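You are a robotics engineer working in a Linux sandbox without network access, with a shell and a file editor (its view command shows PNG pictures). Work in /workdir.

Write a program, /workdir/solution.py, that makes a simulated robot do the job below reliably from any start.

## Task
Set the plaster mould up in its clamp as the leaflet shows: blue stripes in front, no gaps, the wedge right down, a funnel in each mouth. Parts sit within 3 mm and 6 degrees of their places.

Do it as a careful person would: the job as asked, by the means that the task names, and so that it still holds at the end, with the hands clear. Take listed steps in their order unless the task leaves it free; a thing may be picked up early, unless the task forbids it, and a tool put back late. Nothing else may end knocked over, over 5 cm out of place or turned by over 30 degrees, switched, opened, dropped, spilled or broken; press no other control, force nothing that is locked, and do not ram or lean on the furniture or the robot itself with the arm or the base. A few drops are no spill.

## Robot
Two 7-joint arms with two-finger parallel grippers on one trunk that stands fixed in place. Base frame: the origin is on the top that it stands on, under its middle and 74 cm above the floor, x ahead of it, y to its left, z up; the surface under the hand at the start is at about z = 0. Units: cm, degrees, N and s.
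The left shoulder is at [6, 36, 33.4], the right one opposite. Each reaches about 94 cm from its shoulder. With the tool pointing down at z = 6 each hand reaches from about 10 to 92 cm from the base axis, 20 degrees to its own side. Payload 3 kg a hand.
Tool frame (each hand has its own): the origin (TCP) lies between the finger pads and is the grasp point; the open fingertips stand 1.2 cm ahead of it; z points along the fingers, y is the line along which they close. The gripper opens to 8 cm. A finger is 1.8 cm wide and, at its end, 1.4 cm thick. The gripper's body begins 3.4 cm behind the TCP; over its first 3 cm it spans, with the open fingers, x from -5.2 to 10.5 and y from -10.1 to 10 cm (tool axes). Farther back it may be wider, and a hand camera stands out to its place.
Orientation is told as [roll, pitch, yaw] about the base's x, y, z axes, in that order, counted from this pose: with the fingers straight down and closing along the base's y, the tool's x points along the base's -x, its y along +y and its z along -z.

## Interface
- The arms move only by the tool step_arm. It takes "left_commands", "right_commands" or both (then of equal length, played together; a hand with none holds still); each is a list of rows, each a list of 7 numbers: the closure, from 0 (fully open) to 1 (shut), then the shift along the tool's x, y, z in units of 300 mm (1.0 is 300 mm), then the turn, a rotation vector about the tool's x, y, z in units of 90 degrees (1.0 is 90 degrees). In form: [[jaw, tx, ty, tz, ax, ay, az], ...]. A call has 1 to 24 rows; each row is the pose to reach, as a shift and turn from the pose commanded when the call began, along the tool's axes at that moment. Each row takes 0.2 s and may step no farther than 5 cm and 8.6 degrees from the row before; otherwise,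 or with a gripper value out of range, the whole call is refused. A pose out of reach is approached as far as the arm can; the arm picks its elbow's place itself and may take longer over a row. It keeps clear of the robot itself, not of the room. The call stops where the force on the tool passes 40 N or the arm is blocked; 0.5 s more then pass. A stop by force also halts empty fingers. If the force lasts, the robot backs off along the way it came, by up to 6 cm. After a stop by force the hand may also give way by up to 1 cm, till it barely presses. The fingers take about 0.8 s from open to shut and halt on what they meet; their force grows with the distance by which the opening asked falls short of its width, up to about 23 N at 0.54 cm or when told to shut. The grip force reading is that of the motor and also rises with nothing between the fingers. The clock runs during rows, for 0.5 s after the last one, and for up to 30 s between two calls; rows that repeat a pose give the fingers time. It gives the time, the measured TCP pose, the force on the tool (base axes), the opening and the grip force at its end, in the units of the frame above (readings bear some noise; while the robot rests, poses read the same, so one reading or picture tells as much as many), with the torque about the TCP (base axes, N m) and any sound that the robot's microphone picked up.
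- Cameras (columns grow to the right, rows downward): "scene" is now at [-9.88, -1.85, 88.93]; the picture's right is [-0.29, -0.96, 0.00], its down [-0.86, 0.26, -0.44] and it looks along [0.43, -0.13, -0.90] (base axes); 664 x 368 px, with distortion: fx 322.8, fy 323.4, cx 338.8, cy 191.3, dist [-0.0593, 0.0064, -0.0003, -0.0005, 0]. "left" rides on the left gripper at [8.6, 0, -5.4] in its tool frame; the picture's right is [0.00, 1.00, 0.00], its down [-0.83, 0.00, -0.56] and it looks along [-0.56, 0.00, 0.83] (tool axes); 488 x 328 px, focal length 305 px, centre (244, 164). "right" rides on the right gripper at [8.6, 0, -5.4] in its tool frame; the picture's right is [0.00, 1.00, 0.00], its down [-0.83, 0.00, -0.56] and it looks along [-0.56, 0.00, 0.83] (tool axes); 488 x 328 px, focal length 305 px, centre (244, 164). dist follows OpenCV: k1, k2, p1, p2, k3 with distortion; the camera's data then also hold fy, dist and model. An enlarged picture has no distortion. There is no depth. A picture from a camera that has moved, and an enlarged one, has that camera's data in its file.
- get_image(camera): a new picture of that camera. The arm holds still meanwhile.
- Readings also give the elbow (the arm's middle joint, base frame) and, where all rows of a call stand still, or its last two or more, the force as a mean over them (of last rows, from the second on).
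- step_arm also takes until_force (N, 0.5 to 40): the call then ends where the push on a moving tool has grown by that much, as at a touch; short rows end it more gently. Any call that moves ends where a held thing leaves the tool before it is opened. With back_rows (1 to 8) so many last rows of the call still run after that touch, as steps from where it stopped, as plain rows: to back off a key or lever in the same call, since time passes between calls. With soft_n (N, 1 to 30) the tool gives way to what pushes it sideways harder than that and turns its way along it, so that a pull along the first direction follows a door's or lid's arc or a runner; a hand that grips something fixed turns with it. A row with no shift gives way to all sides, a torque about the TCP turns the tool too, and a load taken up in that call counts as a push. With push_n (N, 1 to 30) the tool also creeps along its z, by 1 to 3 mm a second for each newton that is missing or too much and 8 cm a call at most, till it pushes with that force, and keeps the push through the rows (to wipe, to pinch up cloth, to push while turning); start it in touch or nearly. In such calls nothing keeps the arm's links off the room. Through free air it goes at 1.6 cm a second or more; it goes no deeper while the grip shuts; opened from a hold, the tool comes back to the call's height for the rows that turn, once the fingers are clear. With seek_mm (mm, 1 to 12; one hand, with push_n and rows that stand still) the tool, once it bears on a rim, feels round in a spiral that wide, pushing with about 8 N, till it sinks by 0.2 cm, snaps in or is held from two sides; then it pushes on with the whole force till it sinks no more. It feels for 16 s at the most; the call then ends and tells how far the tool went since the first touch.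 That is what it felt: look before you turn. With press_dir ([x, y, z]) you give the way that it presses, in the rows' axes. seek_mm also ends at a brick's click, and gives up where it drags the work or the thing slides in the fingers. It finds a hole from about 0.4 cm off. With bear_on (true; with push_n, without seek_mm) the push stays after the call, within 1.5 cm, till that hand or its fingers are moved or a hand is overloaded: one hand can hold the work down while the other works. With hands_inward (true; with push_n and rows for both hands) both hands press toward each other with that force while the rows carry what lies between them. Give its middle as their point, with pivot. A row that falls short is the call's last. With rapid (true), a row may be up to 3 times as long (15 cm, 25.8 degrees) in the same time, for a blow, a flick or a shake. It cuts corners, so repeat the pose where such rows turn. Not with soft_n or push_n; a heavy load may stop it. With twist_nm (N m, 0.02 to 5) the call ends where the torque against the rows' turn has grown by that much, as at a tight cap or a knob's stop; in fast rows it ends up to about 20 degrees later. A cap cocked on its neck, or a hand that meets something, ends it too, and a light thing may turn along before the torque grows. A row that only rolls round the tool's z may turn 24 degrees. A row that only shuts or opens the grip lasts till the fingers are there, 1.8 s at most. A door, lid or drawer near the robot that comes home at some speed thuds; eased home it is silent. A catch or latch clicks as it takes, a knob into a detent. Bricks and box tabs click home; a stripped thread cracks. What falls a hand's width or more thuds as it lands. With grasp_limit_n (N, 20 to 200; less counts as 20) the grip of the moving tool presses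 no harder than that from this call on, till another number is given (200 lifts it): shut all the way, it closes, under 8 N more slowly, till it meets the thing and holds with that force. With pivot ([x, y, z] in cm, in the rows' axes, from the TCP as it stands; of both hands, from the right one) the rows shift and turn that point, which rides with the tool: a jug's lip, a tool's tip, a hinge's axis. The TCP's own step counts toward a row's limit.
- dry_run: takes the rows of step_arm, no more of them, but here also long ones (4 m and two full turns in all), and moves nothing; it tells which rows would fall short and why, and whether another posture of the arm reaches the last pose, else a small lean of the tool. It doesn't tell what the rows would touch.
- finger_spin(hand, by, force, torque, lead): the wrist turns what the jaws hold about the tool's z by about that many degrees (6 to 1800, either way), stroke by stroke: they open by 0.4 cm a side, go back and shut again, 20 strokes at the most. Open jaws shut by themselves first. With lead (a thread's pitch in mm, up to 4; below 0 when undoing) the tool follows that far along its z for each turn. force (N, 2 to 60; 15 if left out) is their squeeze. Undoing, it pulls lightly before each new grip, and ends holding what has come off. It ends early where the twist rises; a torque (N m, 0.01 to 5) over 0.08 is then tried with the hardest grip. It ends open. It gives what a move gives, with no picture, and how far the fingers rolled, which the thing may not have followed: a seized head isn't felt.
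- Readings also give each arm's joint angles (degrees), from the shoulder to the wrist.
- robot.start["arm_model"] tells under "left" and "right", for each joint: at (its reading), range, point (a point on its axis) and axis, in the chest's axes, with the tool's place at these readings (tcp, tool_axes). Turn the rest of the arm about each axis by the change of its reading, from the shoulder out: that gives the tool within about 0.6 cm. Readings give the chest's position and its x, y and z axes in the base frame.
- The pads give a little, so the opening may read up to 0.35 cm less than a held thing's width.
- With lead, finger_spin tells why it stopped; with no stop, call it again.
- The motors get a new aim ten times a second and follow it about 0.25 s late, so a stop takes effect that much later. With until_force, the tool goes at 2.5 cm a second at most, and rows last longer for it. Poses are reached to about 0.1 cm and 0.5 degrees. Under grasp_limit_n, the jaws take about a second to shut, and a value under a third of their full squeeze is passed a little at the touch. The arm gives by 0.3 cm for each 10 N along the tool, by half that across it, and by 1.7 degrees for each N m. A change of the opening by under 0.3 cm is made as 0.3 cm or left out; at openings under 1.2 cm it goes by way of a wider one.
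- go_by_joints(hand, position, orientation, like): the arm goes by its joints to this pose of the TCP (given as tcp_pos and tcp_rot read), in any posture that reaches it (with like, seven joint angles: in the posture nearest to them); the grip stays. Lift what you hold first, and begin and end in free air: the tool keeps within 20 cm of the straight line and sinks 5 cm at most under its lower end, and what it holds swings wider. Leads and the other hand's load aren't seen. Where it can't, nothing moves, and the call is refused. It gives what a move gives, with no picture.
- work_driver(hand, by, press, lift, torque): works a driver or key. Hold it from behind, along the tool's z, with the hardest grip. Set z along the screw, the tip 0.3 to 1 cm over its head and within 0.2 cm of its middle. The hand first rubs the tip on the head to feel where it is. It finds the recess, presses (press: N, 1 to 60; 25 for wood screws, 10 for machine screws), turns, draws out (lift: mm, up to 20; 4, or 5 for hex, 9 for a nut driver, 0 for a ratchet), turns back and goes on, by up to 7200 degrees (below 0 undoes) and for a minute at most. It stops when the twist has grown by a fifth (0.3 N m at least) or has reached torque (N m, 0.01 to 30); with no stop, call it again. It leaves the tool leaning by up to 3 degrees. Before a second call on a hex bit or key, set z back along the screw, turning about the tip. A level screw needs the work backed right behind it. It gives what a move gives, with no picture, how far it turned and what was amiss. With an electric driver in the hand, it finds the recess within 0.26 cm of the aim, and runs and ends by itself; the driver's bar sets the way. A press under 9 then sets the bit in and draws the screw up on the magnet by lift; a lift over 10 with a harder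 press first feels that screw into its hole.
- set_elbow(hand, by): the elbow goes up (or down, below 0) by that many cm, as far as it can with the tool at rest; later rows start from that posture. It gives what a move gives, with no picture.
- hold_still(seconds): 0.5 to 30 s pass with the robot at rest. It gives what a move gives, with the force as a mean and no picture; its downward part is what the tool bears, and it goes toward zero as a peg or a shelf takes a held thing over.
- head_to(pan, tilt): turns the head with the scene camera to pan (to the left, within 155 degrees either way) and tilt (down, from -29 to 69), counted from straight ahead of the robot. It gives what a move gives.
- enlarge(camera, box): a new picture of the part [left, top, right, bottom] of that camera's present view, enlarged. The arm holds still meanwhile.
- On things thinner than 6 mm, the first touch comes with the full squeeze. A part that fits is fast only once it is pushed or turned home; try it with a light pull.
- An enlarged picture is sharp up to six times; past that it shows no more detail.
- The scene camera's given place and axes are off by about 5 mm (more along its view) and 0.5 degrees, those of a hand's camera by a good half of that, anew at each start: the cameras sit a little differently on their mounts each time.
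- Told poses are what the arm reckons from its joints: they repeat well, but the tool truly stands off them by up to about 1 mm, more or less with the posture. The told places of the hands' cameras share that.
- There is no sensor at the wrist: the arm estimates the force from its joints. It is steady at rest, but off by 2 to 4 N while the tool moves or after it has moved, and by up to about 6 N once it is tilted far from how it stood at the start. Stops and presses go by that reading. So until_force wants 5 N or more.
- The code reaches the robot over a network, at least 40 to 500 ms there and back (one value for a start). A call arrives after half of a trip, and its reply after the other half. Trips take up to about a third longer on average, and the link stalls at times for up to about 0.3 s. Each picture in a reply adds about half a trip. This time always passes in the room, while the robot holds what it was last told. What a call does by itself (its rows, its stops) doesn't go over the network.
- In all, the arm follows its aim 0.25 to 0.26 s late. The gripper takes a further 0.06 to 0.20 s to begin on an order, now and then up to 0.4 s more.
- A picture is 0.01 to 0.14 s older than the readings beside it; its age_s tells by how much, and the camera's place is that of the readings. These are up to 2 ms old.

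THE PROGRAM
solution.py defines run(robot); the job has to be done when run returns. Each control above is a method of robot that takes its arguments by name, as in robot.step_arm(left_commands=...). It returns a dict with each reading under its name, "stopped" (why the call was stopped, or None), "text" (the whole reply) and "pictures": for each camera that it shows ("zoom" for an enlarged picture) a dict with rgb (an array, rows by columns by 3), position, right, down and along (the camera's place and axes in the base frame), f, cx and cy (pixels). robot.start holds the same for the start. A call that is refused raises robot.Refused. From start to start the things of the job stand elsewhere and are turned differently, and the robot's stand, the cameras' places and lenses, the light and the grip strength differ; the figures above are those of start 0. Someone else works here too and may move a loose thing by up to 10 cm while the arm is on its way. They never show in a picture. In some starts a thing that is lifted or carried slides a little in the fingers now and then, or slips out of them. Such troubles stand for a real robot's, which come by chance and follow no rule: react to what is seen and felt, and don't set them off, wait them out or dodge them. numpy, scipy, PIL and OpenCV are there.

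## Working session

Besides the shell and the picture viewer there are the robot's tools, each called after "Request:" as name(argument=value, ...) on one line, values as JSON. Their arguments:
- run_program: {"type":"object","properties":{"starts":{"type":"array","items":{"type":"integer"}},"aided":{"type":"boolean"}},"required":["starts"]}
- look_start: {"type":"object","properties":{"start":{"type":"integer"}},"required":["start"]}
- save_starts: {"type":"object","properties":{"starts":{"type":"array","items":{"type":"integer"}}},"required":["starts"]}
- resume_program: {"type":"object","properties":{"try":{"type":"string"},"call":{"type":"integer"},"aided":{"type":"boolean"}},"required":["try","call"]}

Start 0 reads:
clock: 0.0
left_tcp_pos: [54.75, 3.33, 27.13]
left_tcp_rot: [0.0, 0.0, 0.0]
left_force: [0.0, 0.0, 0.0]
left_wrist_torque: [0.0, 0.0, 0.0]
left_gripper_width: 8.0
left_grasp_force: 0.0
left_joint angles: [29.9, 10.2, 4.1, 114.7, -0.9, 55.1, 34.4]
left_elbow: [17.6, 28.72, 63.0]
right_tcp_pos: [48.8, -45.19, 28.65]
right_tcp_rot: [0.0, 0.1, -0.1]
right_force: [0.0, 0.0, 0.0]
right_wrist_torque: [0.0, 0.0, 0.0]
right_gripper_width: 8.0
right_grasp_force: 0.1
right_joint angles: [-13.1, -15.6, 1.0, 142.9, 0.3, 52.8, -12.3]
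right_elbow: [5.51, -35.7, 66.11]
chest position: [-0.01, -0.0, 33.41]
chest axes: [[1.0, 0.0004, 0.0], [-0.0004, 1.0, 0.0], [0.0, 0.0, 1.0]]
head pan, tilt: [-16.8, 63.6]
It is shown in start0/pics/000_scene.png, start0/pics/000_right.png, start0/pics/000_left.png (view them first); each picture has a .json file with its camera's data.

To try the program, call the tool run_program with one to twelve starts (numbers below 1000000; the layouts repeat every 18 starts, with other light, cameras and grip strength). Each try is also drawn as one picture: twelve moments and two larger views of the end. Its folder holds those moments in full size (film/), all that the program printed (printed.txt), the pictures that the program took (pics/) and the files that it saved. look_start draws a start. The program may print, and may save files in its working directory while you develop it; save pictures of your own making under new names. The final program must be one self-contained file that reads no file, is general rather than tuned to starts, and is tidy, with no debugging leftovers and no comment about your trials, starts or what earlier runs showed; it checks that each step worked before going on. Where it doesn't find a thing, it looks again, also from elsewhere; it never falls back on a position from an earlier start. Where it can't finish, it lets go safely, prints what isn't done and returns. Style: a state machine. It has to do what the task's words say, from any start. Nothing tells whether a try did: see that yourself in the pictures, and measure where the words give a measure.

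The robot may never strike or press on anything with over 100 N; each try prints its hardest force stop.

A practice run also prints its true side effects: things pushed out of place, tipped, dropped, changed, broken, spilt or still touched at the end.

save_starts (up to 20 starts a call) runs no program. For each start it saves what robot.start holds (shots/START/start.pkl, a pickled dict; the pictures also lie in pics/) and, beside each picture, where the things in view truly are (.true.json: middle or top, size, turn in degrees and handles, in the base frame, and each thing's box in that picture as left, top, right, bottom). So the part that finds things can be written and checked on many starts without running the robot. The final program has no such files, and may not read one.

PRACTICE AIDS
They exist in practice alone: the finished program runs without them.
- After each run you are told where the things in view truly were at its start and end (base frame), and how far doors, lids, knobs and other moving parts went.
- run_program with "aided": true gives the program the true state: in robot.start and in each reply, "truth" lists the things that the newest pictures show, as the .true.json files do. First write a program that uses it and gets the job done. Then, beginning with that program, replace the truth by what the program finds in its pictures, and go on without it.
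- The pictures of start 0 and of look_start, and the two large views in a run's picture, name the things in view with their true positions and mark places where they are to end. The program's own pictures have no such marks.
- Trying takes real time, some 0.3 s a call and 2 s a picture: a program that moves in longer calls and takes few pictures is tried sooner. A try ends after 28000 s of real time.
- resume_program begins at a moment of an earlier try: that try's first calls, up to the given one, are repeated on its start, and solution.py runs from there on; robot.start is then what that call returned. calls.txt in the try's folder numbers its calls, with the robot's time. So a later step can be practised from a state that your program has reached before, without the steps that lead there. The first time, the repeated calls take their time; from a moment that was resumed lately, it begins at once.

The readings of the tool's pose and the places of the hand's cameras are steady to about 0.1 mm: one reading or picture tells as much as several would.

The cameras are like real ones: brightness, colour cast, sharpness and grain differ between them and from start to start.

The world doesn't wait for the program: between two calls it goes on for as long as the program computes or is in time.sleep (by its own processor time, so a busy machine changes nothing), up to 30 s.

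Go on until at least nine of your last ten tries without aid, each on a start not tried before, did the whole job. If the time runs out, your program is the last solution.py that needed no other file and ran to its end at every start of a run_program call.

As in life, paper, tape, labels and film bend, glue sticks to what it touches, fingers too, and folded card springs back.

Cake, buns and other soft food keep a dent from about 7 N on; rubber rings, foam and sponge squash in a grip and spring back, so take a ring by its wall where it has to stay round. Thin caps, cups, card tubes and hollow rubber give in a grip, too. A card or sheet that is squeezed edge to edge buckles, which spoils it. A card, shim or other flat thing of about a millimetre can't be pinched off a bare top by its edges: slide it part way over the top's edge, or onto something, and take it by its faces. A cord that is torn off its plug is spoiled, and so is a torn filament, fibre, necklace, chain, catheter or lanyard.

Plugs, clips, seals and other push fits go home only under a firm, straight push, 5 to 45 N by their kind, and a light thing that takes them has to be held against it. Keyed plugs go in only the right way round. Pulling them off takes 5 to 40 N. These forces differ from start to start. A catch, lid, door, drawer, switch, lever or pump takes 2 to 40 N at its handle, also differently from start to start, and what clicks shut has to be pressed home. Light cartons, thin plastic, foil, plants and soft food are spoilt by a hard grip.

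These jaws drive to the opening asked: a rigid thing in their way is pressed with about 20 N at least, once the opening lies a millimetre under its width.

```bash
cd /workdir; ls -laR . | head -50; for f in start0/pics/*.json; do echo $f; cat $f; echo; done; nproc; free -g; python3 -c "import cv2, scipy, numpy; print(cv2.__version__, scipy.__version__, numpy.__version__)"; python3 --version
```

```text
.:
total 16
drwxr-xr-x  4 agent agent 4096 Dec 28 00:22 .
drwxr-xr-x 22 root  root  4096 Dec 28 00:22 ..
drwxr-xr-x  2 agent agent 4096 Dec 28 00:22 pics
drwxr-xr-x  3 agent agent 4096 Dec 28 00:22 start0

./pics:
total 8
drwxr-xr-x 2 agent agent 4096 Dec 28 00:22 .
drwxr-xr-x 4 agent agent 4096 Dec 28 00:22 ..

./start0:
total 12
drwxr-xr-x 3 agent agent 4096 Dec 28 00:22 .
drwxr-xr-x 4 agent agent 4096 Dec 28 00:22 ..
drwxr-xr-x 2 agent agent 4096 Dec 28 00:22 pics

./start0/pics:
total 768
drwxr-xr-x 2 agent agent   4096 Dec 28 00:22 .
drwxr-xr-x 3 agent agent   4096 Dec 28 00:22 ..
-rw-r--r-- 1 agent agent    193 Jan  1  1970 000_left.json
-rw-r--r-- 1 agent agent 237296 Jan  1  1970 000_left.png
-rw-r--r-- 1 agent agent    192 Jan  1  1970 000_right.json
-rw-r--r-- 1 agent agent 202741 Jan  1  1970 000_right.png
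-rw-r--r-- 1 agent agent    276 Jan  1  1970 000_scene.json
-rw-r--r-- 1 agent agent 322454 Jan  1  1970 000_scene.png
start0/pics/000_left.json
{"position": [46.24, 3.32, 32.55], "right": [-0.0002, 1.0, -0.0002], "down": [0.8269, 0.0004, 0.5623], "along": [0.5623, -0.0001, -0.8269], "f": 304.6, "cx": 244.0, "cy": 164.0, "age_s": 0.035}
start0/pics/000_right.json
{"position": [40.28, -45.15, 34.13], "right": [0.001, 1.0, 0.0004], "down": [0.8277, -0.001, 0.5611], "along": [0.5611, -0.0002, -0.8277], "f": 304.6, "cx": 244.0, "cy": 164.0, "age_s": 0.023}
start0/pics/000_scene.json
{"position": [-9.88, -1.85, 88.93], "right": [-0.2888, -0.9574, 0.0], "down": [-0.8575, 0.2587, -0.4447], "along": [0.4258, -0.1285, -0.8957], "f": 322.8, "cx": 338.8, "cy": 191.3, "fy": 323.4, "dist": [-0.0593, 0.0064, -0.0003, -0.0005, 0], "model": "radial", "age_s": 0.045}
2
               total        used        free      shared  buff/cache   available
Mem:               3           0           3           0           0           3
Swap:              0           0           0
4.12.0 1.16.1 2.3.5
Python 3.13.15
```

View /workdir/start0/pics/000_scene.png

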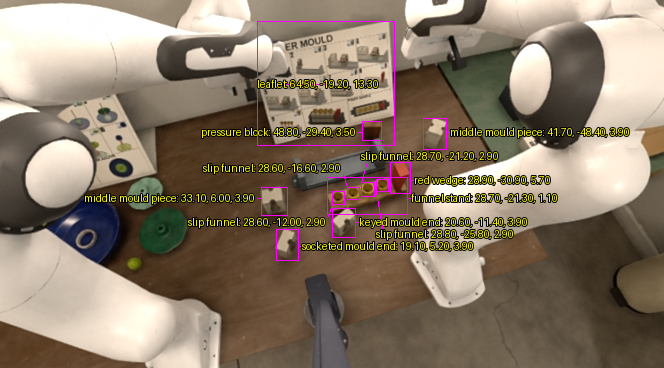

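View /workdir/start0/pics/000_left.png

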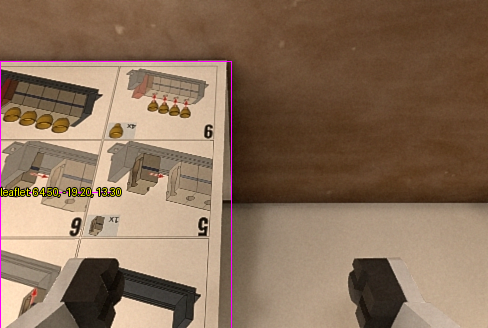

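View /workdir/start0/pics/000_right.png

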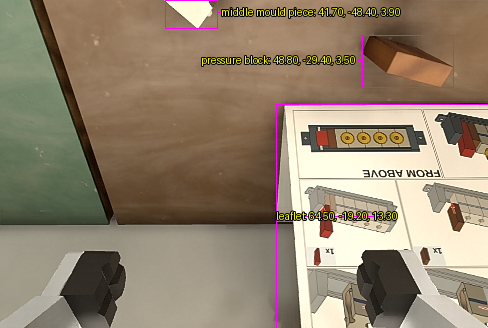

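Request:
save_starts(starts=[0,1,2,3,4,5,6,7,8,9,10,11,12,13,14,15,16,17])

```text
shots/0: start.pkl, pics/000_scene.true.json, pics/000_right.true.json, pics/000_left.true.json
shots/1: start.pkl, pics/000_scene.true.json, pics/000_right.true.json, pics/000_left.true.json
shots/2: start.pkl, pics/000_scene.true.json, pics/000_right.true.json, pics/000_left.true.json
shots/3: start.pkl, pics/000_scene.true.json, pics/000_right.true.json, pics/000_left.true.json
shots/4: start.pkl, pics/000_scene.true.json, pics/000_right.true.json, pics/000_left.true.json
shots/5: start.pkl, pics/000_scene.true.json, pics/000_right.true.json, pics/000_left.true.json
shots/6: start.pkl, pics/000_scene.true.json, pics/000_right.true.json, pics/000_left.true.json
shots/7: start.pkl, pics/000_scene.true.json, pics/000_right.true.json, pics/000_left.true.json
shots/8: start.pkl, pics/000_scene.true.json, pics/000_right.true.json, pics/000_left.true.json
shots/9: start.pkl, pics/000_scene.true.json, pics/000_right.true.json, pics/000_left.true.json
shots/10: start.pkl, pics/000_scene.true.json, pics/000_right.true.json, pics/000_left.true.json
shots/11: start.pkl, pics/000_scene.true.json, pics/000_right.true.json, pics/000_left.true.json
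shots/12: start.pkl, pics/000_scene.true.json, pics/000_right.true.json, pics/000_left.true.json
shots/13: start.pkl, pics/000_scene.true.json, pics/000_right.true.json, pics/000_left.true.json
shots/14: start.pkl, pics/000_scene.true.json, pics/000_right.true.json, pics/000_left.true.json
shots/15: start.pkl, pics/000_scene.true.json, pics/000_right.true.json, pics/000_left.true.json
shots/16: start.pkl, pics/000_scene.true.json, pics/000_right.true.json, pics/000_left.true.json
shots/17: start.pkl, pics/000_scene.true.json, pics/000_right.true.json, pics/000_left.true.json
```

Request:
look_start(start=1)

```text
clock: 0.0
left_tcp_pos: [49.89, 22.36, 31.44]
left_tcp_rot: [-0.1, -0.1, 0.3]
left_force: [0.0, 0.0, 0.0]
left_wrist_torque: [0.0, 0.0, 0.0]
left_gripper_width: 8.0
left_grasp_force: 0.1
left_joint angles: [8.5, -14.1, 8.4, 136.8, 2.5, 57.0, 15.6]
left_elbow: [6.01, 34.81, 65.99]
right_tcp_pos: [58.4, -25.56, 29.98]
right_tcp_rot: [0.1, 0.0, 0.0]
right_force: [0.0, 0.0, 0.0]
right_wrist_torque: [0.0, 0.0, 0.0]
right_gripper_width: 8.0
right_grasp_force: 0.1
right_joint angles: [6.6, -0.3, 4.6, 123.9, 0.2, 56.4, 11.2]
right_elbow: [13.9, -34.41, 65.1]
chest position: [-0.02, -0.02, 33.4]
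chest axes: [[1.0, 0.0, 0.0], [0.0, 1.0, 0.0], [0.0, 0.0, 1.0]]
head pan, tilt: [-0.2, 64.7]
pictures: runs/002_start1/pics/000_scene.png, runs/002_start1/pics/000_right.png, runs/002_start1/pics/000_left.png
```

```bash
cd /workdir; ls -R shots/0 runs; cat shots/0/pics/000_scene.true.json; echo; python3 -c "
import pickle
d=pickle.load(open('shots/0/start.pkl','rb'))
for k,v in d.items():
    if k=='pictures':
        for c,p in v.items(): print(c,{a:(b if a!='rgb' else b.shape) for a,b in p.items()})
    else: print(k,repr(v))
"
```

```text
runs:
002_start1

runs/002_start1:
pics

runs/002_start1/pics:
000_left.json
000_left.png
000_right.json
000_right.png
000_scene.json
000_scene.png

shots/0:
pics
start.pkl

shots/0/pics:
000_left.json
000_left.png
000_left.true.json
000_right.json
000_right.png
000_right.true.json
000_scene.json
000_scene.png
000_scene.true.json
{"time_s": 0.0, "things": [{"name": "keyed mould end", "centre": [20.6, -11.4, 3.9], "size": [3.3, 5.6, 7.8], "yaw": -155.0, "tilt": 0, "foot_top_z": [0.0, 7.8], "box": [332, 208, 355, 237]}, {"name": "middle mould piece", "centre": [33.1, 6.0, 3.9], "size": [4.5, 5.6, 7.8], "yaw": -4.0, "tilt": 0, "foot_top_z": [0.0, 7.8], "box": [261, 187, 287, 215]}, {"name": "middle mould piece", "centre": [41.7, -48.4, 3.9], "size": [4.5, 5.6, 7.8], "yaw": 49.0, "tilt": 0, "foot_top_z": [0.0, 7.8], "box": [423, 118, 446, 149]}, {"name": "socketed mould end", "centre": [19.1, 5.2, 3.9], "size": [3.0, 5.6, 7.8], "yaw": 54.0, "tilt": 0, "foot_top_z": [0.0, 7.8], "box": [276, 229, 298, 260]}, {"name": "pressure block", "centre": [48.8, -29.4, 3.5], "size": [2.0, 5.6, 7.0], "yaw": 166.0, "tilt": 0, "foot_top_z": [0.0, 7.0], "box": [362, 121, 381, 140]}, {"name": "red wedge", "centre": [28.9, -30.9, 5.7], "size": [2.9, 4.4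, 10.4], "yaw": -89.0, "tilt": 0, "foot_top_z": [0.5, 10.9], "box": [390, 162, 410, 193]}, {"name": "slip funnel", "centre": [28.6, -12.0, 2.9], "size": [3.5, 3.5, 4.0], "yaw": -89.0, "tilt": 0, "foot_top_z": [0.9, 4.9], "box": [332, 191, 344, 204]}, {"name": "slip funnel", "centre": [28.6, -16.6, 2.9], "size": [3.5, 3.5, 4.0], "yaw": -89.0, "tilt": 0, "foot_top_z": [0.9, 4.9], "box": [347, 187, 359, 199]}, {"name": "slip funnel", "centre": [28.7, -21.2, 2.9], "size": [3.5, 3.5, 4.0], "yaw": -89.0, "tilt": 0, "foot_top_z": [0.9, 4.9], "box": [361, 182, 374, 196]}, {"name": "slip funnel", "centre": [28.8, -25.8, 2.9], "size": [3.5, 3.5, 4.0], "yaw": -89.0, "tilt": 0, "foot_top_z": [0.9, 4.9], "box": [376, 179, 388, 191]}, {"name": "leaflet", "centre": [64.5, -19.2, 13.3], "size": [42.0, 19.3, 26.5], "yaw": -90.0, "tilt": 0, "foot_top_z": [0.0, 26.5], "box": [257, 21, 394, 145]}, {"name": "funnel stand", "centre": [28.7, -21.3, 1.1], "size": [23.5, 5.6, 2.2], "yaw": -89.0, "tilt": 0, "foot_top_z": [0.0, 2.2], "box": [327, 177, 407, 214]}]}
stopped None
text 'clock: 0.0\nleft_tcp_pos: [54.75, 3.33, 27.13]\nleft_tcp_rot: [0.0, 0.0, 0.0]\nleft_force: [0.0, 0.0, 0.0]\nleft_wrist_torque: [0.0, 0.0, 0.0]\nleft_gripper_width: 8.0\nleft_grasp_force: 0.0\nleft_joint angles: [29.9, 10.2, 4.1, 114.7, -0.9, 55.1, 34.4]\nleft_elbow: [17.6, 28.72, 63.0]\nright_tcp_pos: [48.8, -45.19, 28.65]\nright_tcp_rot: [0.0, 0.1, -0.1]\nright_force: [0.0, 0.0, 0.0]\nright_wrist_torque: [0.0, 0.0, 0.0]\nright_gripper_width: 8.0\nright_grasp_force: 0.1\nright_joint angles: [-13.1, -15.6, 1.0, 142.9, 0.3, 52.8, -12.3]\nright_elbow: [5.51, -35.7, 66.11]\nchest position: [-0.01, -0.0, 33.41]\nchest axes: [[1.0, 0.0004, 0.0], [-0.0004, 1.0, 0.0], [0.0, 0.0, 1.0]]\nhead pan, tilt: [-16.8, 63.6]'
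clock 0.0
left_tcp_pos [54.75, 3.33, 27.13]
left_tcp_rot [0.0, 0.0, 0.0]
left_force [0.0, 0.0, 0.0]
left_wrist_torque [0.0, 0.0, 0.0]
left_gripper_width 8.0
left_grasp_force 0.0
left_joint angles [29.9, 10.2, 4.1, 114.7, -0.9, 55.1, 34.4]
left_elbow [17.6, 28.72, 63.0]
right_tcp_pos [48.8, -45.19, 28.65]
right_tcp_rot [0.0, 0.1, -0.1]
right_force [0.0, 0.0, 0.0]
right_wrist_torque [0.0, 0.0, 0.0]
right_gripper_width 8.0
right_grasp_force 0.1
right_joint angles [-13.1, -15.6, 1.0, 142.9, 0.3, 52.8, -12.3]
right_elbow [5.51, -35.7, 66.11]
chest position [-0.01, -0.0, 33.41]
chest axes [[1.0, 0.0004, 0.0], [-0.0004, 1.0, 0.0], [0.0, 0.0, 1.0]]
head pan, tilt [-16.8, 63.6]
scene {'position': array([-9.88, -1.85, 88.93]), 'right': array([-0.2888, -0.9574,  0.    ]), 'down': array([-0.8575,  0.2587, -0.4447]), 'along': array([ 0.4258, -0.1285, -0.8957]), 'f': 322.8, 'cx': 338.8, 'cy': 191.3, 'fy': 323.4, 'dist': array([-0.0593,  0.0064, -0.0003, -0.0005,  0.    ]), 'model': 'radial', 'age_s': 0.045, 'rgb': (368, 664, 3)}
right {'position': array([ 40.28, -45.15,  34.13]), 'right': array([1.e-03, 1.e+00, 4.e-04]), 'down': array([ 0.8277, -0.001 ,  0.5611]), 'along': array([ 5.611e-01, -2.000e-04, -8.277e-01]), 'f': 304.6, 'cx': 244.0, 'cy': 164.0, 'age_s': 0.023, 'rgb': (328, 488, 3)}
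left {'position': array([46.24,  3.32, 32.55]), 'right': array([-2.e-04,  1.e+00, -2.e-04]), 'down': array([8.269e-01, 4.000e-04, 5.623e-01]), 'along': array([ 5.623e-01, -1.000e-04, -8.269e-01]), 'f': 304.6, 'cx': 244.0, 'cy': 164.0, 'age_s': 0.035, 'rgb': (328, 488, 3)}
arm_model {'left': {'at': [29.92, 10.21, 4.09, 114.74, -0.88, 55.1, 34.44], 'range': [[-164.0, 164.0], [-99.0, 99.0], [-164.0, 164.0], [6.0, 174.0], [-164.0, 164.0], [-33.0, 179.0], [-209.0, 119.0]], 'point': [[6.0, 36.0, 0.0], [6.0, 36.0, 0.0], [10.85, 33.21, 31.1], [17.58, 28.66, 29.65], [47.51, 8.27, 14.43], [47.51, 8.27, 14.43], [54.76, 3.3, 3.72]], 'axis': [[0.0, 0.0, -1.0], [0.4988, 0.8667, 0.0], [-0.1536, 0.0884, -0.9842], [0.5585, 0.8294, -0.0127], [-0.6761, 0.4639, 0.5724], [0.5658, 0.8246, -0.0001], [0.0003, -0.0001, 1.0]], 'slides': [False, False, False, False, False, False, False], 'tcp': [54.76, 3.3, -6.28], 'tool_axes': [[-1.0, 0.0003, 0.0003], [0.0003, 1.0, 0.0001], [-0.0003, 0.0001, -1.0]]}, 'right': {'at': [-13.13, -15.6, 0.96, 142.88, 0.35, 52.82, -12.33], 'range': [[-164.0, 164.0], [-99.0, 99.0], [-164.0, 164.0], [6.0, 174.0], [-164.0, 164.0], [-33.0, 179.0], [-209.0, 119.0]], 'point': [[6.0, -36.0, 0.0], [6.0, -36.0, 0.0], [-2.28, -34.07, 30.44], [5.49, -35.74, 32.66], [40.22, -43.33, 15.97], [40.22, -43.33, 15.97], [48.8, -45.21, 5.25]], 'axis': [[0.0, 0.0, 1.0], [0.2271, 0.9739, 0.0], [-0.262, 0.0611, 0.9631], [0.2114, 0.9774, -0.0045], [0.7772, -0.1709, -0.6057], [0.215, 0.9766, 0.0003], [-0.0016, 0.0007, -1.0]], 'slides': [False, False, False, False, False, False, False], 'tcp': [48.79, -45.21, -4.75], 'tool_axes': [[-1.0, 0.0015, 0.0016], [0.0015, 1.0, 0.0007], [-0.0016, 0.0007, -1.0]]}}
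```

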